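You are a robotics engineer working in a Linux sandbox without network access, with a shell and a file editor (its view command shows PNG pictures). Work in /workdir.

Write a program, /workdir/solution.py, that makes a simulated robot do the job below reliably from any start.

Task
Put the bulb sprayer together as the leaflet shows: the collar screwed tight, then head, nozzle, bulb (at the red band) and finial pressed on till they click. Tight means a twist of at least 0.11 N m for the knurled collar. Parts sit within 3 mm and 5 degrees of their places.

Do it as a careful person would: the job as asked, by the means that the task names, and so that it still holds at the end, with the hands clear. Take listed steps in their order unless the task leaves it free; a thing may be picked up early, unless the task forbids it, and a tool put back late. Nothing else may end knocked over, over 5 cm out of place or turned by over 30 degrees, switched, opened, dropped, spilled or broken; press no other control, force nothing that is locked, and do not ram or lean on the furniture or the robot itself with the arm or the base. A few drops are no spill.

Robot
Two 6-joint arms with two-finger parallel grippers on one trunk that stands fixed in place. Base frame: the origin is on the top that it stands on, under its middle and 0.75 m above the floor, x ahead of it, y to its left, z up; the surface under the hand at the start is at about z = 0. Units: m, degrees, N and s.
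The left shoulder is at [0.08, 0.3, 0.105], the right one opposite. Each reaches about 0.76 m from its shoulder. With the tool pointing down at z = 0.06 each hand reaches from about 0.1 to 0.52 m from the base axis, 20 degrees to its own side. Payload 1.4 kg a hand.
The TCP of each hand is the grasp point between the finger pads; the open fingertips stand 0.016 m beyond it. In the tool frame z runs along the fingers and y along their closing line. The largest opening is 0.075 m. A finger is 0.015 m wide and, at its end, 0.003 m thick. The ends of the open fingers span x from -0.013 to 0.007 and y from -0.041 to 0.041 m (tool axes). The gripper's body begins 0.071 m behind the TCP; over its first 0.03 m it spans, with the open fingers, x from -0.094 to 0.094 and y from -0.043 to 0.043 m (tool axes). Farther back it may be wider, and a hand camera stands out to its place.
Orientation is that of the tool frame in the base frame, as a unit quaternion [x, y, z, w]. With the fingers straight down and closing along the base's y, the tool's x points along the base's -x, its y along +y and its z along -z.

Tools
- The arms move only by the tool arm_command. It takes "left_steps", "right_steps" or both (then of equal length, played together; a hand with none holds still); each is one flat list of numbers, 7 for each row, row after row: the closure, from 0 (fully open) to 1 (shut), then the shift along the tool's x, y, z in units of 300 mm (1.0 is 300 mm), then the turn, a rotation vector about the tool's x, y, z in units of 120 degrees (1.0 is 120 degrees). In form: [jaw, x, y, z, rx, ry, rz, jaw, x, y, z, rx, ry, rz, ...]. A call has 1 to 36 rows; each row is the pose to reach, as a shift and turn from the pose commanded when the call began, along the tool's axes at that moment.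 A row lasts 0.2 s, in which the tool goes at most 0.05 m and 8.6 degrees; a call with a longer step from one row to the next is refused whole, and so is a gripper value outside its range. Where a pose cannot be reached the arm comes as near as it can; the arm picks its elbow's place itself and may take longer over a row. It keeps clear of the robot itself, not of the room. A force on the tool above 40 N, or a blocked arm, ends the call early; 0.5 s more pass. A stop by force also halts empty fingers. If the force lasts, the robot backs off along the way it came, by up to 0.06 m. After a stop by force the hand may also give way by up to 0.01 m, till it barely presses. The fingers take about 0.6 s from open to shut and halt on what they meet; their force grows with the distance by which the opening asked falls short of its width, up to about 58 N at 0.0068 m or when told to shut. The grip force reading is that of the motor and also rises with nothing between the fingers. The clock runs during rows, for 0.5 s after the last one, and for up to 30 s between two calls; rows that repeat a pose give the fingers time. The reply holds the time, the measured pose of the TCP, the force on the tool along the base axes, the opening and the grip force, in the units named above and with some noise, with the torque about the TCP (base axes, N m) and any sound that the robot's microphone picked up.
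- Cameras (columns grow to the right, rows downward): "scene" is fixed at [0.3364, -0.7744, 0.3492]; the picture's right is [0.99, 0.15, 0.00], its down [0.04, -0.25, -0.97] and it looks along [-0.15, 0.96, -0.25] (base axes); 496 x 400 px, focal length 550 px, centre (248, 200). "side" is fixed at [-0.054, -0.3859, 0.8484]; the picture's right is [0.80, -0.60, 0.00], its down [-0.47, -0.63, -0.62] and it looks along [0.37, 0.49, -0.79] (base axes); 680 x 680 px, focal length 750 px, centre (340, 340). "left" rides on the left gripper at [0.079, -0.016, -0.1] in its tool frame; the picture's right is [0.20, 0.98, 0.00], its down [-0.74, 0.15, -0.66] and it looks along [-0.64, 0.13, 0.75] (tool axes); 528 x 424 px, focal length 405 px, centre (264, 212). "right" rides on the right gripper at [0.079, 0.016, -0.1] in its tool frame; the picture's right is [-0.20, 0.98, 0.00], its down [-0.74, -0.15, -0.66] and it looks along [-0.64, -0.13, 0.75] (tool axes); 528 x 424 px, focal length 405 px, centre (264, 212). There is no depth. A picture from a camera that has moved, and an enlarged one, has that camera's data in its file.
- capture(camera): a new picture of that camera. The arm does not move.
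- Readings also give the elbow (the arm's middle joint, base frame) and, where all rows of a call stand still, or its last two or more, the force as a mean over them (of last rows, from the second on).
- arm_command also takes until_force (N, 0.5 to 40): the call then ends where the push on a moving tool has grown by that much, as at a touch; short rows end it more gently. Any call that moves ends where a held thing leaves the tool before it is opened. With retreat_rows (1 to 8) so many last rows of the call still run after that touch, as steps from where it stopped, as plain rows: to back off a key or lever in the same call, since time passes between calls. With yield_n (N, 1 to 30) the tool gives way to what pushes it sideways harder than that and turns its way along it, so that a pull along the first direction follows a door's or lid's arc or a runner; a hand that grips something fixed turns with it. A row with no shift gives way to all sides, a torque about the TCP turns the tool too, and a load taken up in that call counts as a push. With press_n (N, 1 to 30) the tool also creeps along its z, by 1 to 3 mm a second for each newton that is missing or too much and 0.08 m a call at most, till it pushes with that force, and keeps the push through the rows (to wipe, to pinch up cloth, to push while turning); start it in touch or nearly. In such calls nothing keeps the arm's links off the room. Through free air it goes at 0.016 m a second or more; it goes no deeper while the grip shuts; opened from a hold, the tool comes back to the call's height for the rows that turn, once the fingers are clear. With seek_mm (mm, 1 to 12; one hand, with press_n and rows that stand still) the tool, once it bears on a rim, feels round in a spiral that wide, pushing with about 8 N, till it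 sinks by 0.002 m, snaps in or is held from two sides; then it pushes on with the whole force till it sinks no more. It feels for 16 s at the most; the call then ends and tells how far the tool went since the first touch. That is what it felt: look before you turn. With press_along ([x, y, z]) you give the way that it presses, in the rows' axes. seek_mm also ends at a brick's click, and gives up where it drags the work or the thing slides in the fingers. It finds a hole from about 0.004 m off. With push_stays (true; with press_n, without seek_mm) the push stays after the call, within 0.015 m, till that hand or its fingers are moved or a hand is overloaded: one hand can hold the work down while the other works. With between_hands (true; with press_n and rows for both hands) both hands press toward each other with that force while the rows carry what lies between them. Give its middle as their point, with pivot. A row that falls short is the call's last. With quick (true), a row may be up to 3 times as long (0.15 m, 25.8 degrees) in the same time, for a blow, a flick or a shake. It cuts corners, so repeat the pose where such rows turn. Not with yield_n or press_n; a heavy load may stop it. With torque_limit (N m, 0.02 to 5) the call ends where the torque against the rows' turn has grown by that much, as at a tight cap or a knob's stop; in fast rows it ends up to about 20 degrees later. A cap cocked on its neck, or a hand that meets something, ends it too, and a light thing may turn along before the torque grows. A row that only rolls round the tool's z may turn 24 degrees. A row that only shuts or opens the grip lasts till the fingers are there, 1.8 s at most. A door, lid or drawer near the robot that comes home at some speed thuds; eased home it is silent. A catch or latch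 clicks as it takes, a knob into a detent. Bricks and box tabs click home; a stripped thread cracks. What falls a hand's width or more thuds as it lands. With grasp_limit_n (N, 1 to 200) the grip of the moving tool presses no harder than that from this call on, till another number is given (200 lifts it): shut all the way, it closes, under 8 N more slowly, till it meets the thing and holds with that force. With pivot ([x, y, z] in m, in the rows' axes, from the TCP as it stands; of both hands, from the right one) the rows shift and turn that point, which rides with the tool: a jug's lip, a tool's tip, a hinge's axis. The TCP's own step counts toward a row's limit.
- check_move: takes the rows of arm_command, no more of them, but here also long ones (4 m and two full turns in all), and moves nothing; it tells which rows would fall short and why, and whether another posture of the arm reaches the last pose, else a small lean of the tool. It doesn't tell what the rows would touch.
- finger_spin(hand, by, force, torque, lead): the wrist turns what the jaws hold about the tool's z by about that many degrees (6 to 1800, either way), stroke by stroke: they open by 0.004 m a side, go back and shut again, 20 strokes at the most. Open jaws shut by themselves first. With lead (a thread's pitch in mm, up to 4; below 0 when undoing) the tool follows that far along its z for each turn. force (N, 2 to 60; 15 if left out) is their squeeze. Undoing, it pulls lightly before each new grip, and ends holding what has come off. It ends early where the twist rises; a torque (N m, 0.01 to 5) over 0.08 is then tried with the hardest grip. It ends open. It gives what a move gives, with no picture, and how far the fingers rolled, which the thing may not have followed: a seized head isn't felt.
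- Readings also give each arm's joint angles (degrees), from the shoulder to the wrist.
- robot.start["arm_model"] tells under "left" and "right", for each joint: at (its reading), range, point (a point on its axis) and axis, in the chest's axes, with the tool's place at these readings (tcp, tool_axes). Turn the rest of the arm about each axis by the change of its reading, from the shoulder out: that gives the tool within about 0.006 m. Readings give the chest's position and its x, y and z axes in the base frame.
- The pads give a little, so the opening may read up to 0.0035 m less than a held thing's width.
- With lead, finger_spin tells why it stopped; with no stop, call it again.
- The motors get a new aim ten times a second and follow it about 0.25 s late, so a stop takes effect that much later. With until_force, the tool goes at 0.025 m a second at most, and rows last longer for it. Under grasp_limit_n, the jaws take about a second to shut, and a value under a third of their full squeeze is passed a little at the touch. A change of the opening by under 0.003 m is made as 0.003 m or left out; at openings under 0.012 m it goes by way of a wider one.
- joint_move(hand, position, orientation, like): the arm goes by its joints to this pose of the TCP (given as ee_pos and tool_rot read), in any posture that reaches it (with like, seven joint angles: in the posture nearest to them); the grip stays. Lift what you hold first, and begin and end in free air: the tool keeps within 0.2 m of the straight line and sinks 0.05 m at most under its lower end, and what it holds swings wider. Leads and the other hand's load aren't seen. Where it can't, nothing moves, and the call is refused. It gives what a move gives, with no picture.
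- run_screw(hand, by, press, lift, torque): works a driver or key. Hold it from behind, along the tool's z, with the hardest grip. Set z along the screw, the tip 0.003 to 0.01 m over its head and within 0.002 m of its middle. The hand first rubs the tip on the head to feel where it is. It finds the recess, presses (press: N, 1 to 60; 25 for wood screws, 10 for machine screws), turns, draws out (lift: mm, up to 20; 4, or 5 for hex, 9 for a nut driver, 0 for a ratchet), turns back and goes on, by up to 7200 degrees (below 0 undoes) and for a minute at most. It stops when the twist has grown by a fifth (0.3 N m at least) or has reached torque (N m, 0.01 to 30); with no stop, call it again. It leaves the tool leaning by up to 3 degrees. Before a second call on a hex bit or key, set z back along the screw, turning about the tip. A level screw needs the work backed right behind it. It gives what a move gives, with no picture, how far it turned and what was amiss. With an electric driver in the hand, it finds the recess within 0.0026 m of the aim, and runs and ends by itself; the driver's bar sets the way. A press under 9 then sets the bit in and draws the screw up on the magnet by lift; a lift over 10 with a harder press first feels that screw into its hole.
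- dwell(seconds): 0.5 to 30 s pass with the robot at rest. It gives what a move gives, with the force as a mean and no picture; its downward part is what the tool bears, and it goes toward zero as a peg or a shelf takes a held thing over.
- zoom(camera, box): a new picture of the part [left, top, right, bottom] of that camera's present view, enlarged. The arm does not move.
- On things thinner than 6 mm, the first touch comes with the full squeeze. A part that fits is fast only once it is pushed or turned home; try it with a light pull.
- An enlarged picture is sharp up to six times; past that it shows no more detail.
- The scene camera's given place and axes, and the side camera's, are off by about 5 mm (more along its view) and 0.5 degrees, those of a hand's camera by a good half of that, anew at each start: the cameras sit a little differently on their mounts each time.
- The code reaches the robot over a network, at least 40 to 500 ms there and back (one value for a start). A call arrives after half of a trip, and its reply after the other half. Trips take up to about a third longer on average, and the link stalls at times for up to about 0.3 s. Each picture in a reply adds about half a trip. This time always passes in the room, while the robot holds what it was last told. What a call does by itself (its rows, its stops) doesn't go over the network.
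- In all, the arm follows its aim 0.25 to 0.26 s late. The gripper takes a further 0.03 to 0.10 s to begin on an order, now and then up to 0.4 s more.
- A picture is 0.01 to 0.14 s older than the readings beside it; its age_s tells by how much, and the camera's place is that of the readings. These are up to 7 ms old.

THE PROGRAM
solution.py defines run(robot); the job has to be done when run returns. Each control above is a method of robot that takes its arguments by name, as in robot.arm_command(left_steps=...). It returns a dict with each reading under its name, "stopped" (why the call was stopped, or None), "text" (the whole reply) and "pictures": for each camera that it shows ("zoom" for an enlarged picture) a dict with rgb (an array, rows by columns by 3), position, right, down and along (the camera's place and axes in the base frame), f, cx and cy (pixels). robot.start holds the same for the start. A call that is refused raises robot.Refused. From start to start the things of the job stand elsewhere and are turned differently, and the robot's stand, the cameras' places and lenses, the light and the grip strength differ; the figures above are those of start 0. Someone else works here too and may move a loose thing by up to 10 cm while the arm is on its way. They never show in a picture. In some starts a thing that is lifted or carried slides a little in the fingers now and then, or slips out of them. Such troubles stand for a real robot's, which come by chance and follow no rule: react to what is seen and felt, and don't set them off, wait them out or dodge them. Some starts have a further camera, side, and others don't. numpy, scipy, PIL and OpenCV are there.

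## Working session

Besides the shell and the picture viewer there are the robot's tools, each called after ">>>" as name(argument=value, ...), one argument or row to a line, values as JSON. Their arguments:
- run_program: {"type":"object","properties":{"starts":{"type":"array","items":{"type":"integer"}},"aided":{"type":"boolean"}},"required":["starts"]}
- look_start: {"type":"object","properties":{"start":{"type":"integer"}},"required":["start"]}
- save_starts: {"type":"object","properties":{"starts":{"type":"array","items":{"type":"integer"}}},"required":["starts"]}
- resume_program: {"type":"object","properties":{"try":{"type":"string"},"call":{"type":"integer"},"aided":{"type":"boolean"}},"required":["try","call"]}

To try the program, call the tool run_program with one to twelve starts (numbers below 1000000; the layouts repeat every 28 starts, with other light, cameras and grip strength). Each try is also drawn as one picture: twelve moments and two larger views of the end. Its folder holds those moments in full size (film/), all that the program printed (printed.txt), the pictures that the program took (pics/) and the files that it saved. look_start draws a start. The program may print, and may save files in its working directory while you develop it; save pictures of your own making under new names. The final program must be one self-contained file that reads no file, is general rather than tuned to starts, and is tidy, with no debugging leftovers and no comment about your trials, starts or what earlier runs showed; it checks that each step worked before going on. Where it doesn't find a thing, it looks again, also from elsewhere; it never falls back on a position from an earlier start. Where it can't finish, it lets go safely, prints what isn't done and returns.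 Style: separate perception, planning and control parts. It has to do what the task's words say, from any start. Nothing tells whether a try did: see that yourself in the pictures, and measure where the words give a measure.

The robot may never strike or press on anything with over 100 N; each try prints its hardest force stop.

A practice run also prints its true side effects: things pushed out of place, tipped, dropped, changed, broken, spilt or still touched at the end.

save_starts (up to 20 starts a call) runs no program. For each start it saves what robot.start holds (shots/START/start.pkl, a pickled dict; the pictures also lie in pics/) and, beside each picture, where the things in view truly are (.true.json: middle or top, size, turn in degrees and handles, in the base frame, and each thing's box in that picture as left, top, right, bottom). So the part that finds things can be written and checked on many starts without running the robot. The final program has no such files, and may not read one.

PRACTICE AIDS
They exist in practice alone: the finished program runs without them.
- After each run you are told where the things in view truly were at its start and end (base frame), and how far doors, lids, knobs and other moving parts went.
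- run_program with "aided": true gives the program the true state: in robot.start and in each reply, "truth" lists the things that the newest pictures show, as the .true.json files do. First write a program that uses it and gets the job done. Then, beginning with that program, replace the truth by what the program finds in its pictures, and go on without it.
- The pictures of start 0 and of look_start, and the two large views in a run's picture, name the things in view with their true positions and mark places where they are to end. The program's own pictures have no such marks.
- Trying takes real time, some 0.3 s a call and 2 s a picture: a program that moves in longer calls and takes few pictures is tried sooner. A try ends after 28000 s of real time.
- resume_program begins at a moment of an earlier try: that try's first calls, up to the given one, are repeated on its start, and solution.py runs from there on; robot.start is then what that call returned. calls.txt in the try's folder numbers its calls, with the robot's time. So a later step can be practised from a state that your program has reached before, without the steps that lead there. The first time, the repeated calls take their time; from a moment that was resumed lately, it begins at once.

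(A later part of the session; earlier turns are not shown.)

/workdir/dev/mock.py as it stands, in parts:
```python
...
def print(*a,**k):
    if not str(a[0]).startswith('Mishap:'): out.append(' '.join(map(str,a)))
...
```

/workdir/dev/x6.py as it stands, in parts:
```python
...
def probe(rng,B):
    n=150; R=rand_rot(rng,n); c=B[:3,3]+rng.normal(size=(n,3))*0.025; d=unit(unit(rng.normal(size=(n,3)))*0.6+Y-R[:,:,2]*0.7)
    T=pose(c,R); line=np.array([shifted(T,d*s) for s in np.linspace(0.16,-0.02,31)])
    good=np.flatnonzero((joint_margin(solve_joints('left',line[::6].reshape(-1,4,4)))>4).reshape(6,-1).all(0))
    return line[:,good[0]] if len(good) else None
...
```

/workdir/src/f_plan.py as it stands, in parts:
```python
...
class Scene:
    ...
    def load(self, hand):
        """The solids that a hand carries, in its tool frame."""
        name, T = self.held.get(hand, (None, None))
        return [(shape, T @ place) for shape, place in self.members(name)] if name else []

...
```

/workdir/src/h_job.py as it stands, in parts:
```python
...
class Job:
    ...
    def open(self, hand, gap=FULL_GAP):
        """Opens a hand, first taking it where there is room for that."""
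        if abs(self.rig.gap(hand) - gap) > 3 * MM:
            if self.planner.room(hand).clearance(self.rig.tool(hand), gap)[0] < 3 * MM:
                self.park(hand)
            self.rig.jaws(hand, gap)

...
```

```bash
cd /workdir; python3 - <<'EOF'
import pickle,glob,numpy as np
np.set_printoptions(precision=1,suppress=True,linewidth=170)
O=[o for f in glob.glob('runs/038_*/probe.pkl') for o in pickle.load(open(f,'rb'))]
for h in ('left','right'):
    A=np.array([[o[1][0]*1000,*o[1][1:],o[2]*1000,o[3]] for o in O if o[0]==h]); print(h,len(A),A[:,-1].sum(),'x yaw lean side spin clear ok')
    G=A[A[:,-1]>0]; print(G[np.argsort(G[:,0])][:28,:6]); 
    for lo in range(-20,25,5):
        m=(A[:,5]>=lo)&(A[:,5]<lo+5)
        if m.any(): print('  clear',lo,m.sum(),A[m,6].mean().round(2))
EOF
```

```text
Traceback (most recent call last):
  File "<stdin>", line 5, in <module>
IndexError: too many indices for array: array is 1-dimensional, but 2 were indexed
```

```bash
cd /workdir; ls; wc -l src/*; cat dev/mk.sh; cat src/a_head.py src/b_models.py
```

```text
__pycache__
dev
pics
runs
shots
solution.py
src
start0
tmp
   191 src/a_head.py
   244 src/b_models.py
   308 src/c_percept.py
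   189 src/d_calib.py
   132 src/e_find.py
   575 src/f_plan.py
   196 src/g_control.py
   470 src/h_job.py
  2305 total
#!/bin/bash
# usage: mk.sh [extra files...]  -> solution.py
cd /workdir; cat src/[a-z]_*.py "$@" > solution.py; python3 -m py_compile solution.py && wc -l solution.py
"""Puts the bulb sprayer together: ring, dip tube, collar, head, nozzle, bulb, finial.

Sections: geometry and kinematics, models of the parts, perception, planning, control, the job.
Lengths are in metres and angles in degrees unless a name or comment says otherwise.
A pose is a 4 x 4 matrix in the base frame.
"""
import copy
import functools
import itertools
import re
from dataclasses import dataclass, replace

import cv2
import numpy as np
from scipy.linalg import block_diag
from scipy.spatial.distance import cdist
from scipy.spatial.transform import Rotation

cv2.setNumThreads(1)

MM = 0.001
X, Y, Z = np.eye(3)
HANDS = ("left", "right")
OTHER = {"left": "right", "right": "left"}


class Failed(Exception):
    """A step did not work."""


class Lost(Failed):
    """A thing is not where it was believed to be."""

    def __init__(self, name):
        super().__init__(f"the {name} is not where it was")
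        self.name = name


# ======================================================================================
# Geometry and kinematics
# ======================================================================================

def norm(v):
    return np.linalg.norm(v, axis=-1)


def unit(v):
    v = np.asarray(v, float)
    return v / np.maximum(norm(v), 1e-12)[..., None]


def angle_between(a, b):
    return float(np.degrees(np.arccos(np.clip(unit(a) @ unit(b), -1, 1))))


def turn(axis, degrees):
    """Rotation matrix (or a stack of them) about an axis."""
    return Rotation.from_rotvec(np.multiply.outer(np.radians(degrees), unit(axis))).as_matrix()


def turn_between(a, b):
    """The smallest rotation that takes direction a to direction b."""
    axis = np.cross(a, b)
    return turn(axis, angle_between(a, b)) if norm(axis) > 1e-9 else np.eye(3)


def axes(z, x):
    """Rotation with the given z axis and its x axis as near to x as can be."""
    z = unit(z)
    x = unit(x - z * np.dot(x, z))
    return np.column_stack([x, np.cross(z, x), z])


def pose(position=(0, 0, 0), rotation=np.eye(3)):
    position, rotation = np.asarray(position, float), np.asarray(rotation, float)
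    out = np.zeros(np.broadcast_shapes(position.shape[:-1], rotation.shape[:-2]) + (4, 4))
    out[..., :3, :3], out[..., :3, 3], out[..., 3, 3] = rotation, position, 1
    return out


inverse = np.linalg.inv


def apply(T, points):
    return np.asarray(points) @ T[:3, :3].T + T[:3, 3]


def shifted(T, shift):
    out = np.array(T)
    out[..., :3, 3] += shift
    return out


def twisted(T, twist, centre):
    """The pose turned about a centre by twist[3:] (radians) and shifted by twist[:3]."""
    R = Rotation.from_rotvec(twist[3:]).as_matrix()
    return pose(centre + twist[:3] + R @ (T[:3, 3] - centre), R @ T[:3, :3])


def twist_between(A, B, centre):
    """The twist about a centre that takes pose A to pose B."""
    D = B @ inverse(A)
    return np.r_[apply(D, centre) - centre, Rotation.from_matrix(D[:3, :3]).as_rotvec()]


def line_between(A, B, step=0.02, step_angle=6.0):
    """Poses on the straight way from A (left out) to B."""
    twist = twist_between(A, B, A[:3, 3])
    count = max(1, int(np.ceil(max(norm(twist[:3]) / step, np.degrees(norm(twist[3:])) / step_angle))))
    return np.array([twisted(A, twist * k / count, A[:3, 3]) for k in range(1, count + 1)])


SIDE = {"left": 1, "right": -1}
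BASE = {hand: np.array([0.06, 0.3 * side, 0.105]) for hand, side in SIDE.items()}
SHOULDER_OFFSET, UPPER_ARM, FOREARM, WRIST_DROP = 0.02, 0.264, np.array([0.245, 0, 0.06]), 0.074
WRIST_TO_TCP = np.array([0.044, 0, 0.1662])
# The shoulder could go further back, but the upper arm would then sweep what is behind the robot.
JOINT_LOW = np.array([-148, -48, 2, -88, 2, -118.0])
JOINT_HIGH = np.array([173, 118, 175, 88, 178, 118.0])
DOWN = np.diag([-1.0, 1, -1])


def chain(hand, q):
    """Frames of the six links and of the tool for joint angles q (..., 6)."""
    q, side = np.asarray(q, float), SIDE[hand]
    steps = [(BASE[hand], Z, -side * q[..., 0]), (X * SHOULDER_OFFSET, Y, q[..., 1]),
             (Z * UPPER_ARM, Y, q[..., 2] - 90), (FOREARM, Y, q[..., 3] - 90),
             (-Z * WRIST_DROP, X, side * (q[..., 4] - 90)), (0 * Z, Z, side * q[..., 5])]
    frames, T = [], np.eye(4)
    for offset, axis, angle in steps:
        T = T @ pose(offset, turn(axis, angle))
        frames.append(T)
    return frames + [T @ pose(DOWN @ WRIST_TO_TCP, DOWN)]


def forward(hand, q):
    return chain(hand, q)[-1]


def solve_joints(hand, T):
    """Joint angles for tool poses (..., 4, 4); NaN where the arm is too short."""
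    side, R = SIDE[hand], T[..., :3, :3]
    wrist = T[..., :3, 3] - R @ WRIST_TO_TCP - BASE[hand]
    swing = np.degrees(np.arctan2(wrist[..., 1], wrist[..., 0]))
    M = turn(Z, -swing) @ R @ DOWN
    pitch = np.arctan2(M[..., 0, 2], M[..., 2, 2])
    lean = -np.degrees(np.arcsin(np.clip(M[..., 1, 2], -1, 1)))
    roll = np.degrees(np.arctan2(M[..., 1, 0], M[..., 1, 1]))
    out = norm(wrist[..., :2]) - SHOULDER_OFFSET + WRIST_DROP * np.sin(pitch)
    up = wrist[..., 2] + WRIST_DROP * np.cos(pitch)
    fore = norm(FOREARM)
    cosine = (out ** 2 + up ** 2 - UPPER_ARM ** 2 - fore ** 2) / (2 * UPPER_ARM * fore)
    bend = np.arccos(np.where(np.abs(cosine) < 1, cosine, np.nan))
    shoulder = np.degrees(np.arctan2(out, up) - np.arctan2(fore * np.sin(bend), UPPER_ARM + fore * np.cos(bend)))
    elbow = np.degrees(bend + np.arctan2(FOREARM[2], FOREARM[0]))
    return np.stack([-side * swing, shoulder, elbow, np.degrees(pitch) + 180 - shoulder - elbow,
                     90 + side * lean, side * roll], axis=-1)


def joint_margin(q):
    """Degrees to the nearest joint stop; the elbow counts as stopped before it is straight."""
    low = np.maximum(JOINT_LOW, [-999, -999, 28, -999, -999, -999])
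    return np.nan_to_num(np.minimum(q - low, JOINT_HIGH - q).min(axis=-1), nan=-99)


def jacobian(hand, q):
    """Twist of the tool about its TCP for each radian of each joint."""
    frames, side = chain(hand, q), SIDE[hand]
    spins = np.array([T[:3, :3] @ a for T, a in zip(frames, (-side * Z, Y, Y, Y, side * X, side * Z))])
    levers = frames[-1][:3, 3] - np.array([T[:3, 3] for T in frames[:6]])
    return np.hstack([np.cross(spins, levers), spins]).T, frames


LINK_MASSES = [(1, 1.2, (0, 0, 0.13)), (2, 1.0, (0.12, 0, 0.03)), (3, 0.45, (0.017, 0, -0.074)), (5, 0.7, (-0.005, 0, -0.06))]


def gravity_torques(J, frames):
    """Torque (N m) that the arm's own weight puts on each joint."""
    torque = np.zeros(6)
    for link, mass, centre in LINK_MASSES:
        lever = apply(frames[link], centre) - frames[-1][:3, 3]
        torque[:link + 1] -= 9.81 * mass * (J[2] + np.cross(J[3:].T, lever)[:, 2])[:link + 1]
    return torque


def camera_mount(hand):
    """Nominal pose of a hand's camera (x right, y down, z along) in the tool frame."""
    side = SIDE[hand]
    return pose([0.0787, -0.0164 * side, -0.1003], axes([-0.6427, 0.1332 * side, 0.7545], np.array([0.2031 * side, 0.9792, 0])))


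# ======================================================================================
# Models of the parts and of the gripper
# ======================================================================================

NONE, BRASS, SILVER, GLASS, RED, GREEN, WHITE, WOOD, DARK = range(9)


class Lathe:
    """A turned solid. Its outline is rows of radius and height (mm), from the foot outward and up,
    each with the material of the face that begins there. Beyond the radius `ragged` its edges are not crisp."""

    GRID = 0.25 * MM
    REACH = 0.012

    def __init__(self, rows, placed=np.eye(4), ragged=np.inf):
        rows = np.array(rows, float)
        self.rz, self.material, self.placed, self.ragged = rows[:, :2] * MM, rows[:, 2].astype(int), placed, ragged * MM
        self.along = unit(np.roll(self.rz, -1, 0) - self.rz)
        self.normal = np.column_stack([self.along[:, 1], -self.along[:, 0]])
        self.low = self.rz[:, 1].min() - self.REACH
        size = np.array([self.rz[:, 0].max(), self.rz[:, 1].max() - self.low]) + self.REACH
        cells = np.stack(np.meshgrid(*(np.arange(0, s, self.GRID) for s in size), indexing="ij"), -1) + [0, self.low]
        nearest, inside = np.full(cells.shape[:2], np.inf), np.zeros(cells.shape[:2], bool)
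        for a, b in zip(self.rz, np.roll(self.rz, -1, 0)):
            if a[0] or b[0]:
                share = np.clip((cells - a) @ (b - a) / ((b - a) @ (b - a)), 0, 1)
                nearest = np.minimum(nearest, norm(cells - a - share[..., None] * (b - a)))
            if a[1] != b[1]:
                crossing = a[0] + (cells[..., 1] - a[1]) * (b[0] - a[0]) / (b[1] - a[1])
                inside ^= ((a[1] > cells[..., 1]) != (b[1] > cells[..., 1])) & (cells[..., 0] < crossing)
        self.field = np.where(inside, -nearest, nearest).astype(np.float32)

    def distance(self, points):
        """Signed distance of points (in the part's frame) from the surface."""
        local = (points - self.placed[:3, 3]) @ self.placed[:3, :3]
        r, z = np.hypot(local[..., 0], local[..., 1]) / self.GRID, (local[..., 2] - self.low) / self.GRID
        i, j = np.minimum(r, self.field.shape[0] - 1), np.clip(z, 0, self.field.shape[1] - 1)
        return self.field[(i + 0.5).astype(int), (j + 0.5).astype(int)] + np.hypot(r - i, z - j) * self.GRID

    @staticmethod
    def _spun(rz, phi):
        rz = np.broadcast_to(rz, (len(phi), 2))
        return np.column_stack([rz[:, 0] * np.cos(phi), rz[:, 0] * np.sin(phi), rz[:, 1]])

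    def edges(self, eye, spacing):
        """Edges that an eye (in the part's frame) could see, as rows of point, tangent,
        direction into the face, material of that face, material beyond the edge and crispness."""
        eye = (eye - self.placed[:3, 3]) @ self.placed[:3, :3]
        far, bearing = np.hypot(eye[0], eye[1]), np.arctan2(eye[1], eye[0])
        found = []

        def add(rz, phi, tangent, inward, material, beyond):
            crisp = 0.2 if np.ravel(rz)[0] > self.ragged else 1
            found.append(np.column_stack([self._spun(rz, phi), tangent, inward, np.tile([material, beyond, crisp], (len(phi), 1))]))

        for i, (r, z) in enumerate(self.rz):
            before, after = self.material[i - 1], self.material[i]
            end = self.rz[(i + 1) % len(self.rz)]
            if r > 0:
                phi = np.linspace(0, 2 * np.pi, max(12, int(2 * np.pi * r / spacing)), endpoint=False) + bearing
                facing = [self.normal[k, 0] * (far * np.cos(phi - bearing) - r) + self.normal[k, 1] * (eye[2] - z) > 0 for k in (i - 1, i)]
                convex = self.normal[i - 1] @ self.along[i] < 0
                crease = before != after or self.along[i - 1] @ self.along[i] < 0.6
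                for use, way, material, beyond in ((facing[0] & ~facing[1] & convex, -self.along[i - 1], before, NONE),
                                                   (facing[1] & ~facing[0] & convex, self.along[i], after, NONE),
                                                   (facing[0] & facing[1] & crease, self.along[i], after, before)):
                    if material != NONE and use.any():
                        add((r, z), phi[use], self._spun((1, 0), phi[use] + np.pi / 2), self._spun(way, phi[use]), material, beyond)
            nr, nz = self.normal[i]
            if nr > 0.1 and after != NONE and abs(nr * r - nz * (eye[2] - z)) < nr * far:
                count = max(1, int(norm(end - (r, z)) / spacing))
                rz = self.rz[i] + np.outer((np.arange(count) + 0.5) / count, end - self.rz[i])
                for sign in (1, -1):
                    phi = np.full(count, bearing + sign * np.arccos((nr * r - nz * (eye[2] - z)) / (nr * far)))
                    add(rz, phi, self._spun(self.along[i], phi), -self._spun(self.normal[i], phi), after, NONE)
        rows = np.vstack(found) if found else np.zeros((0, 12))
        R = self.placed[:3, :3]
        return np.column_stack([apply(self.placed, rows[:, :3]), rows[:, 3:6] @ R.T, rows[:, 6:9] @ R.T, rows[:, 9:]])

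    def rims(self):
        """Points round each corner of the outline."""
        return apply(self.placed, np.vstack([self._spun(rz, np.radians(np.arange(0, 360, 22.5))) for rz in self.rz if rz[0]]))

    def skin(self, spacing):
        """Points spread over the surface, as rows of point, outward normal and material."""
        found = []
        for start, end, normal, material in zip(self.rz, np.roll(self.rz, -1, 0), self.normal, self.material):
            count = max(1, round(norm(end - start) / spacing))
            for k in range(count if start[0] or end[0] else 0):
                rz = start + (end - start) * (k + 0.5) / count
                phi = np.linspace(0, 2 * np.pi, max(4, int(2 * np.pi * rz[0] / spacing)), endpoint=False) + 0.4 * k
                found.append(np.column_stack([apply(self.placed, self._spun(rz, phi)),
                                              self._spun(normal, phi) @ self.placed[:3, :3].T, np.full(len(phi), material)]))
        return np.vstack(found)


class Shape:
    """A rigid thing made of turned solids."""

    def __init__(self, *lathes, spacing=2.5 * MM):
        self.lathes = lathes
        skin = np.vstack([lathe.skin(spacing) for lathe in lathes])
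        self.skin = skin[self.distance(skin[:, :3]) > -0.4 * MM]
        self.coloured = self.skin[np.isin(self.skin[:, 6], (NONE, DARK), invert=True)]
        self.shares = np.bincount(self.coloured[:, 6].astype(int), minlength=DARK + 1) / len(self.coloured)
        self.hull = np.vstack([lathe.rims() for lathe in lathes])
        self.centre = (self.hull.min(0) + self.hull.max(0)) / 2 * Z
        self.radius = norm(self.hull - self.centre).max()

    def distance(self, points):
        return np.min([lathe.distance(points) for lathe in self.lathes], axis=0)

    def edges(self, eye, spacing):
        return np.vstack([lathe.edges(eye, spacing) for lathe in self.lathes])


def rod(radius, low, high, material=NONE, placed=np.eye(4)):
    return Lathe([(0, low, material), (radius, low, material), (radius, high, material), (0, high, NONE)], placed)


# Every part has its axis along z and is put on in the direction -z. The head's red band is at +x.
CROSS_HEIGHT, CROSS_HALF, PIN_LENGTH = 22.2 * MM, 19 * MM, 8 * MM
PIN = [(0, 0, BRASS), (1.8, 0, BRASS), (2.85, 1.8, BRASS)]
SHAPES = {
    "flacon": Shape(Lathe([(0, 0, GLASS), (24.5, 0, GLASS), (34.1, 12.7, GLASS), (35.3, 29.4, GLASS), (27, 48.7, GLASS), (13, 55.7, GLASS),
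                           (9.7, 55.7, GLASS), (9.7, 78, GLASS), (5.7, 78, GLASS), (5.7, 60, NONE), (0, 60, NONE)]), spacing=5 * MM),
    "ring": Shape(Lathe([(10.6, 0, SILVER), (15.8, 0, SILVER), (16.7, 3, SILVER), (16.7, 7, SILVER), (15.8, 10, SILVER), (10.6, 10, SILVER)],
                        ragged=12)),
    "tube": Shape(Lathe([(0, -60, NONE), (1.8, -60, WHITE), (1.8, -6, NONE), (4.8, -6, NONE), (4.8, 0, NONE), (9, 0, WHITE), (9, 2, WHITE),
                         (4.6, 2, BRASS), (4.6, 19, BRASS), (3.6, 20, BRASS), (0, 20, NONE)])),
    "collar": Shape(Lathe([(10.3, 0, BRASS), (13, 0, BRASS), (13.7, 4, BRASS), (13.7, 12, BRASS), (13, 16, BRASS), (5.6, 16, BRASS),
                           (5.6, 12.8, NONE), (10.3, 12.8, NONE)])),
    "head": Shape(Lathe([(5.4, 0, BRASS), (8.3, 0, BRASS), (9, 0.7, BRASS), (9, 15.2, BRASS), (8.3, 15.9, BRASS), (0, 15.9, NONE),
                         (0, 13, NONE), (5.4, 13, BRASS)]),
                  Lathe([(0, -19, DARK), (3.2, -19, BRASS), (6.9, -19, BRASS), (7.5, -18.4, SILVER), (7.5, -11.8, BRASS), (7.5, 11.8, RED),
                         (7.5, 18.4, BRASS), (6.9, 19, BRASS), (3.2, 19, DARK), (0, 19, NONE)], pose(Z * CROSS_HEIGHT, axes(X, Z))),
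                  Lathe([(0, 24, BRASS), (5.8, 24, BRASS), (5.8, 30.8, BRASS), (2.9, 30.8, BRASS), (2.9, 36.6, BRASS), (2, 37.5, BRASS), (0, 37.5, NONE)])),
    "nozzle": Shape(Lathe(PIN + [(2.85, 8, SILVER), (6.5, 8, SILVER), (6.5, 24, SILVER), (2.3, 34, SILVER), (0, 34, NONE)])),
    "bulb": Shape(Lathe(PIN + [(2.85, 8, BRASS), (6.2, 8, BRASS), (6.2, 30, RED), (8, 30, RED), (12.8, 33, RED), (17, 42, RED), (17, 66, RED),
                               (12.6, 75, RED), (8, 78, RED), (6.4, 78, BRASS), (4.6, 83, BRASS), (0, 83, NONE)]), spacing=3.5 * MM),
    "finial": Shape(Lathe([(3.4, 0, BRASS), (6, 0, BRASS), (6.5, 0.5, BRASS), (6.5, 9, GREEN), (8.5, 13.2, GREEN), (7.2, 19.4, GREEN), (2.1, 26, GREEN),
                           (0, 26, NONE), (0, 8, NONE), (3.4, 8, BRASS)])),
}

# How far each part's axis leans when it rests on a flat top, the likeliest way first.
REST_TILTS = {"flacon": (0,), "ring": (0, 90), "tube": (83.5, 104), "collar": (0, 180, 90), "head": (101, 0), "nozzle": (90,),
              "bulb": (72, 90), "finial": (99, 81, 0, 180)}


def resting(name, place, tilt, yaw, spin=0):
    """Pose of a part with its middle over a place on the top that bears it."""
    shape, R = SHAPES[name], turn(Z, yaw) @ turn(X, tilt) @ turn(Z, spin)
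    return pose(place - R @ shape.centre * [1, 1, 0] - Z * (shape.hull @ R[2]).min(), R)


BOARD_TOP = 0.009
BOARD_HALF, MAT_HALF = np.array([0.115, 0.28]), np.array([0.107, 0.272])


def box_distance(points, low, high):
    beyond = np.maximum(np.asarray(low) - points, points - np.asarray(high))
    return norm(np.maximum(beyond, 0)) + np.minimum(beyond.max(-1), 0)


def box_points(low, high, spacing):
    """Points on the faces of a box."""
    grid = np.stack(np.meshgrid(*(np.linspace(a, b, 2 + int((b - a) / spacing)) for a, b in zip(low, high))), -1).reshape(-1, 3)
    return grid[box_distance(grid, low, high) > -1e-6]


def balls(points, radius=0.0):
    return np.column_stack([points, np.broadcast_to(radius, len(points))])


# The tube's stand and the two cradles, as boxes (mm) from the middle of the board's top.
FIXTURES = [np.vstack([box_points(np.array(low) * MM, np.array(high) * MM, 3.5 * MM) for low, high in boxes]) for boxes in (
    [((42, 207, 0), (48, 213, 56)), ((42, 227, 0), (48, 233, 56)), ((33, 208, 56), (57, 232, 63))],
    [((-55, -218, 0), (-35, -212, 11)), ((-55, -209, 0), (-35, -205, 7.5))],
    [((55, -162.5, 0), (75, -154.5, 17)), ((53, -206, 0), (77, -186, 4))])]

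# Where the parts in the stand and the cradles lie, from the same point.
STOWED = {"tube": pose(np.array([45, 220, 63]) * MM), "nozzle": pose(np.array([-45, -228, 14]) * MM, axes(Y, Z)),
          "bulb": pose(np.array([65, -142.5, 20]) * MM, axes(-Y, Z))}

# Where each part sits when it is on, in the flacon's frame, and how far it travels on the way there.
HEAD_SEAT = 83.2 * MM
SEATS = {"ring": pose(Z * 55.7 * MM), "tube": pose(Z * 78 * MM), "collar": pose(Z * 67.2 * MM), "head": pose(Z * HEAD_SEAT),
         "nozzle": pose([PIN_LENGTH - CROSS_HALF, 0, HEAD_SEAT + CROSS_HEIGHT], axes(-X, Z)),
         "bulb": pose([CROSS_HALF - PIN_LENGTH, 0, HEAD_SEAT + CROSS_HEIGHT], axes(X, Z)), "finial": pose(Z * (HEAD_SEAT + 30.8 * MM))}
TRAVEL = {"ring": 22.3 * MM, "tube": 60 * MM, "collar": 30.8 * MM, "head": 14.8 * MM, "nozzle": PIN_LENGTH, "bulb": PIN_LENGTH, "finial": 6.7 * MM}

# One finger's outline as its camera sees it (mm, tool axes; y counts from the pad outward).
FINGER_OUTLINE = np.array([[7, 23.7, -51], [7, 7.6, -11.8], [7, 2.7, 15], [7, 1.5, 15.5], [7, 0.1, 15.6], [-4.5, 0.2, 15.5],
                           [-16.3, 0.2, 2], [-38.5, 1, -25], [-74.4, 5.3, -41]]) * MM
FINGER_FRONT, FINGER_TIP, FINGER_ROOT, FULL_GAP = 7 * MM, 15.7 * MM, -0.071, 0.075
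FINGER_BACK = np.array([[-100, -76, -40, -17, -5], [-46, -41, -25, 2, 15.7]]) * MM
FINGER_THICKNESS = np.array([[-52, -11.8, 15.7], [24, 7.6, 2.7]]) * MM
PALM = np.array([[-100, -48, -85], [10, 48, -55]]) * MM


def gripper_distance(points, gap):
    """About how far points (tool frame) lie from the fingers and the palm."""
    x, y, z = points[..., 0], np.abs(points[..., 1]) - gap / 2, points[..., 2]
    below = (z - np.interp(x, *FINGER_BACK)) * np.where(x < FINGER_BACK[0, -1], 0.66, 1)
    beyond = np.stack([np.maximum(x - FINGER_FRONT, FINGER_BACK[0, 0] - x), np.maximum(-y, y - np.interp(z, *FINGER_THICKNESS)),
                       np.maximum(below, FINGER_ROOT - z)], -1)
    return np.minimum(norm(np.maximum(beyond, 0)) + np.minimum(beyond.max(-1), 0), box_distance(points, *PALM))


@functools.lru_cache(maxsize=64)
def gripper_points(gap, spacing):
    """Points on the fingers and the palm (tool frame)."""
    rows = []
    for z in np.unique(np.r_[FINGER_BACK[1], np.arange(FINGER_BACK[1, 0], FINGER_TIP, spacing)]):
        back = np.interp(z, *FINGER_BACK[::-1])
        for x in np.linspace(back, FINGER_FRONT, 2 + int((FINGER_FRONT - back) / spacing)):
            rows += [(x, side * (gap / 2 + y), z) for side in (1, -1) for y in (0, np.interp(z, *FINGER_THICKNESS))]
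    return np.vstack([rows, box_points(*PALM, 2 * spacing)])


def arm_balls(hand):
    """Balls that cover an arm behind its palm: the link that carries each, and its centre and radius."""
    rods = [(0, (0, 0, -70), (0, 0, -70), 44, 1), (0, (10, 0, -10), (10, 0, -10), 52, 1), (1, (0, 0, 60), (0, 0, 264), 43, 5),
            (2, (5, 0, 25), (5, 0, 25), 55, 1), (2, (70, 0, 60), (245, 0, 60), 37, 5),
            (3, (0, 0, -74), (60, 0, -74), 38, 2), (3, (45, 0, -25), (45, 0, -25), 36, 1), (6, (-44, 0, -135), (-44, 0, -100), 38, 2),
            (6, (0, 0, -108), (60, -12 * SIDE[hand], -108), 14, 4), (6, (86, -16 * SIDE[hand], -104), (86, -16 * SIDE[hand], -104), 23, 1)]
    rows = np.vstack([np.column_stack([np.full(count, link), np.linspace(a, b, count) * MM, np.full(count, radius * MM)])
                      for link, a, b, radius, count in rods])
    return rows[:, 0].astype(int), rows[:, 1:4], rows[:, 4]


ARM_BALLS = {hand: arm_balls(hand) for hand in HANDS}
# What has to stay free round each of those balls, as the links' corners stand out of them.
ARM_MARGINS = np.array([0, 14, 14, 20, 0, 0, 0])[ARM_BALLS["left"][0]] * MM
MAST = np.array([[0, 0, 0.02, 0.06], [-0.01, 0, 0.08, 0.05], [-0.03, 0, 0.14, 0.04], [-0.055, 0, 0.2, 0.04]])


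def ball_centres(hand, frames):
    """Centres (..., ball, 3) of an arm's balls for its link frames."""
    links, centres, _ = ARM_BALLS[hand]
    T = np.stack(frames, -3)[..., links, :, :]
    return np.einsum("...kij,kj->...ki", T[..., :3, :3], centres) + T[..., :3, 3]
```

```bash
cd /workdir; cat src/g_control.py
```

```text
# ======================================================================================
# Control
# ======================================================================================

def read_joints(hand, reply):
    """An arm's joint angles, made finer by the tool pose that is read beside them."""
    q = np.delete(reply[f"{hand}_joint angles"], 2)
    read = pose(reply[f"{hand}_ee_pos"], Rotation.from_quat(reply[f"{hand}_tool_rot"]).as_matrix())
    J, frames = jacobian(hand, q)
    weights = 1 / np.r_[[0.11 * MM] * 3, np.radians([0.06] * 3)]
    wanted = np.r_[twist_between(frames[-1], read, frames[-1][:3, 3]) * weights, np.zeros(6)]
    return q + np.degrees(np.linalg.lstsq(np.vstack([J * weights[:, None], np.eye(6) / np.radians(0.04)]), wanted, rcond=None)[0])


JOINT_STIFFNESS = np.array([150, 370, 350, 20, 15, 11.0])


def efforts(hand, q, force, lever):
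    """The joints' torques with which a hand exerts a force at a lever from its TCP."""
    return jacobian(hand, q)[0].T @ np.r_[force, np.cross(lever, force)]


def yielding(hand, q, force, lever):
    """Degrees by which each joint gives way under those torques."""
    return np.degrees(efforts(hand, q, force, lever) / JOINT_STIFFNESS)


class Rig:
    """Sends moves to the robot, takes pictures and keeps the scene up with the readings."""

    ROWS = 36
    PLAY = 2.5 * MM

    def __init__(self, robot, calibration, scene):
        self.robot, self.calibration, self.scene = robot, calibration, scene
        self.closure = dict.fromkeys(HANDS, 0.0)
        self.ways = dict.fromkeys(HANDS, np.zeros(6))
        self.reply, self.states, self.clicks = robot.start, {}, 0
        self.update()

    def update(self):
        for hand in HANDS:
            self.states[hand] = ArmState(hand, read_joints(hand, self.reply), self.ways[hand], self.reply[f"{hand}_finger_gap"])
            self.scene.put(hand, self.calibration.tool(self.states[hand]), self.states[hand].gap)

    def tool(self, hand):
        return self.scene.hands[hand][0]

    def gap(self, hand):
        return self.scene.hands[hand][1]

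    def call(self, control, **arguments):
        try:
            self.reply = getattr(self.robot, control)(**arguments)
        except self.robot.Refused as refusal:
            raise Failed(f"{control} was refused: {refusal}") from None
        self._listen(self.reply)
        self.update()
        return self.reply

    def _listen(self, reply):
        self.clicks += any("click" in line or "snap" in line for line in reply["text"].split("\n") if line.startswith("heard"))
        return reply

    @staticmethod
    def _rows(hand, joints, closure):
        """Rows that lead from the first of these commanded joint angles through the others."""
        tools = forward(hand, joints)
        steps = inverse(tools[0]) @ tools[1:]
        turns = np.degrees(Rotation.from_matrix(steps[:, :3, :3]).as_rotvec())
        return np.column_stack([np.full(len(steps), closure), steps[:, :3, 3] / 0.3, turns / 120]).ravel().tolist()

    def admits(self, hand, tools):
        """Whether the robot's own guard lets a hand, as wide open as it is, go through some poses. Nothing moves."""
        joints = np.array([self.calibration.joints_for(hand, T) for T in (self.tool(hand), *tools)])
        joints = np.vstack([np.linspace(joints[0], joints[1], 6), joints[2:]])
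        try:
            text = self.robot.check_move(**{f"{hand}_steps": self._rows(hand, joints, self.closure[hand])})["text"]
        except self.robot.Refused:
            return True
        short = re.search(r"fall short: row ([\d, ]+)", text)
        return not short or int(short[1].split(",")[-1]) < len(joints) - len(tools)

    def send(self, joints, **options):
        """Plays joint angles for one hand or both. Returns why they stopped early, or None."""
        for hand, q in joints.items():
            for step in np.diff(q, axis=0):
                self.ways[hand] = np.clip(self.ways[hand] + step / 0.15, -1, 1)
        reply = self.call("arm_command", **{f"{hand}_steps": self._rows(hand, q, self.closure[hand]) for hand, q in joints.items()}, **options)
        return reply["stopped"] or ("out of reach" if "out of reach" in reply["text"] else None)

    def _joints(self, hand, tools):
        joints = np.array([self.calibration.joints_for(hand, T) for T in (self.tool(hand), *tools)])
        if np.isnan(joints).any():
            raise Failed(f"the {hand} arm is too short for its move")
        return joints

    def follow(self, hand, tools, **options):
        """Takes a hand through true poses."""
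        tools = np.vstack([line_between(a, b, 0.04, 7.7) for a, b in zip((self.tool(hand), *tools), tools)])
        joints = self._joints(hand, tools)
        for first in range(0, len(tools), self.ROWS):
            stopped = self.send({hand: joints[first:first + self.ROWS + 1]}, **options)
            if stopped and (self.reply["stopped"] or norm((self.tool(hand) - tools[:first + self.ROWS][-1])[:3, 3]) > 0.015):
                return stopped
        return None

    def straight(self, hand, goal, step=0.02, **options):
        return self.follow(hand, line_between(self.tool(hand), goal, step), **options)

    def stay(self, hand, rows, **options):
        return self.follow(hand, [self.tool(hand)] * rows, **options)

    def steer(self, hand, goal, point, axis, within, short, steps=7):
        """Brings a hand toward a pose along an axis, in short steps that each mend the sideways error of a point that
        rides with it (given at the goal). Going one way only keeps the joints' friction as it will be further in."""
        off = twist_between(goal, self.tool(hand), point)
        if norm(off[:3]) > 9 * MM or norm(off[3:]) > np.radians(3) or off[:3] @ axis < -1 * MM:
            self.straight(hand, shifted(goal, axis * 4 * MM))
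        for _ in range(steps):
            off = twist_between(goal, self.tool(hand), point)
            ahead, aside = off[:3] @ axis, off[:3] - axis * (off[:3] @ axis)
            if norm(aside) < within and -1.2 * MM < ahead < short:
                return
            step = np.r_[-0.8 * aside - axis * np.clip(0.7 * ahead, -2 * MM, 2.5 * MM), -0.8 * off[3:]]
            self.follow(hand, [twisted(self.tool(hand), step, point + off[:3])])

    def force(self, hand):
        return np.array(self.reply.get(f"{hand}_mean force", self.reply[f"{hand}_ft_force"]))

    def _unload(self, commands):
        self.send({hand: np.linspace(command, self.states[hand].q, 5) for hand, command in commands.items()})

    def push(self, hand, way, point, most, brace=None):
        """Pushes ever harder along a line, up to a force or till a click is heard; a second hand may brace against it.
        The joints are soft, so each is commanded ahead by what it will yield, and what it still yields is mended."""
        ways = {hand: way, **({brace: -way} if brace else {})}
        first = {h: self.tool(h) for h in ways}
        commands = {h: self.states[h].q for h in ways}
        offs = dict.fromkeys(ways, np.zeros(6))
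        force, idle, clicks = 0.0, self.force(hand) @ way, self.clicks
        for _ in range(18):
            more, goals = np.clip(most - force, 1.5, 3.5), {}
            for h, along in ways.items():
                q, lever = self.states[h].q, first[h][:3, 3] - point
                shift = offs[h][:3] - way * (offs[h][:3] @ way) * (h == hand)
                mend = np.linalg.solve(jacobian(h, q)[0], np.r_[shift + np.cross(offs[h][3:], lever), offs[h][3:]])
                goals[h] = commands[h] + yielding(h, q, along * more, -lever) - np.clip(0.6 * np.degrees(mend), -3, 3)
            stopped = self.send({h: np.linspace(commands[h], goals[h], 3)[[0, 1, 2, 2, 2]] for h in ways})
            if stopped and stopped != "out of reach":
                raise Failed(f"the push was cut short: {stopped}")
            commands, force = goals, 0.5 * idle - self.force(hand) @ way
            for h, along in ways.items():
                self.states[h].load = -efforts(h, self.states[h].q, along * max(force - 2, 0), point - first[h][:3, 3])
                offs[h] = twist_between(first[h], self.calibration.tool(self.states[h]), point)
            strayed = any(norm(np.cross(off[:3], way)) > 6 * MM or norm(off[:3]) > 0.015 or norm(off[3:]) > np.radians(6) for off in offs.values())
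            self.trace(force, offs.values(), commands)
            if self.clicks > clicks or force > most - 1 or strayed or stopped:
                break
        self._unload(commands)

    def trace(self, *a):
        pass

    def screw(self, hand, tools, force, torque):
        """Turns a hand through poses while it bears down with a force. Returns whether the torque stopped it."""
        joints = self._joints(hand, shifted(tools, -Z * self.PLAY))
        joints[1:] += [yielding(hand, q, -Z * force, 0 * Z) for q in joints[1:]]
        stopped = self.send({hand: np.linspace(joints[0], joints[1], 4)})
        stopped = stopped or self.send({hand: joints[1:]}, torque_limit=torque)
        if not self.reply["stopped"]:
            self._unload({hand: self.states[hand].q + joints[-1] - self._joints(hand, tools[-1:])[-1]})
        if stopped and "torque" not in stopped:
            raise Failed(f"the turn was cut short: {stopped}")
        return bool(stopped)

    def jaws(self, hand, gap, **options):
        self.closure[hand] = float(np.clip(1 - gap / FULL_GAP, 0, 1))
        self.stay(hand, 1, **options)

    def look(self, hand, points=None):
        """A picture from a hand's camera, enlarged round the points if there are any."""
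        state = self.states[hand]
        where = self.calibration.camera(state)
        if points is None:
            picture = self._listen(self.robot.capture(camera=hand))["pictures"][hand]
        else:
            eye = Eye(self.robot.start["pictures"][hand], where)
            pixels = np.clip(eye.project(points), 0, eye.size)
            half = eye.size / 2 * np.clip((np.ptp(pixels, axis=0) / eye.size).max(), 1 / 6, 0.98)
            middle = np.clip((pixels.min(0) + pixels.max(0)) / 2, half, eye.size - half)
            box = np.r_[middle - half, middle + half].astype(int).tolist()
            picture = self._listen(self.robot.zoom(camera=hand, box=box))["pictures"]["zoom"]
        return self.scene.block(View(picture, where, state), hand, self.tool(hand))
```

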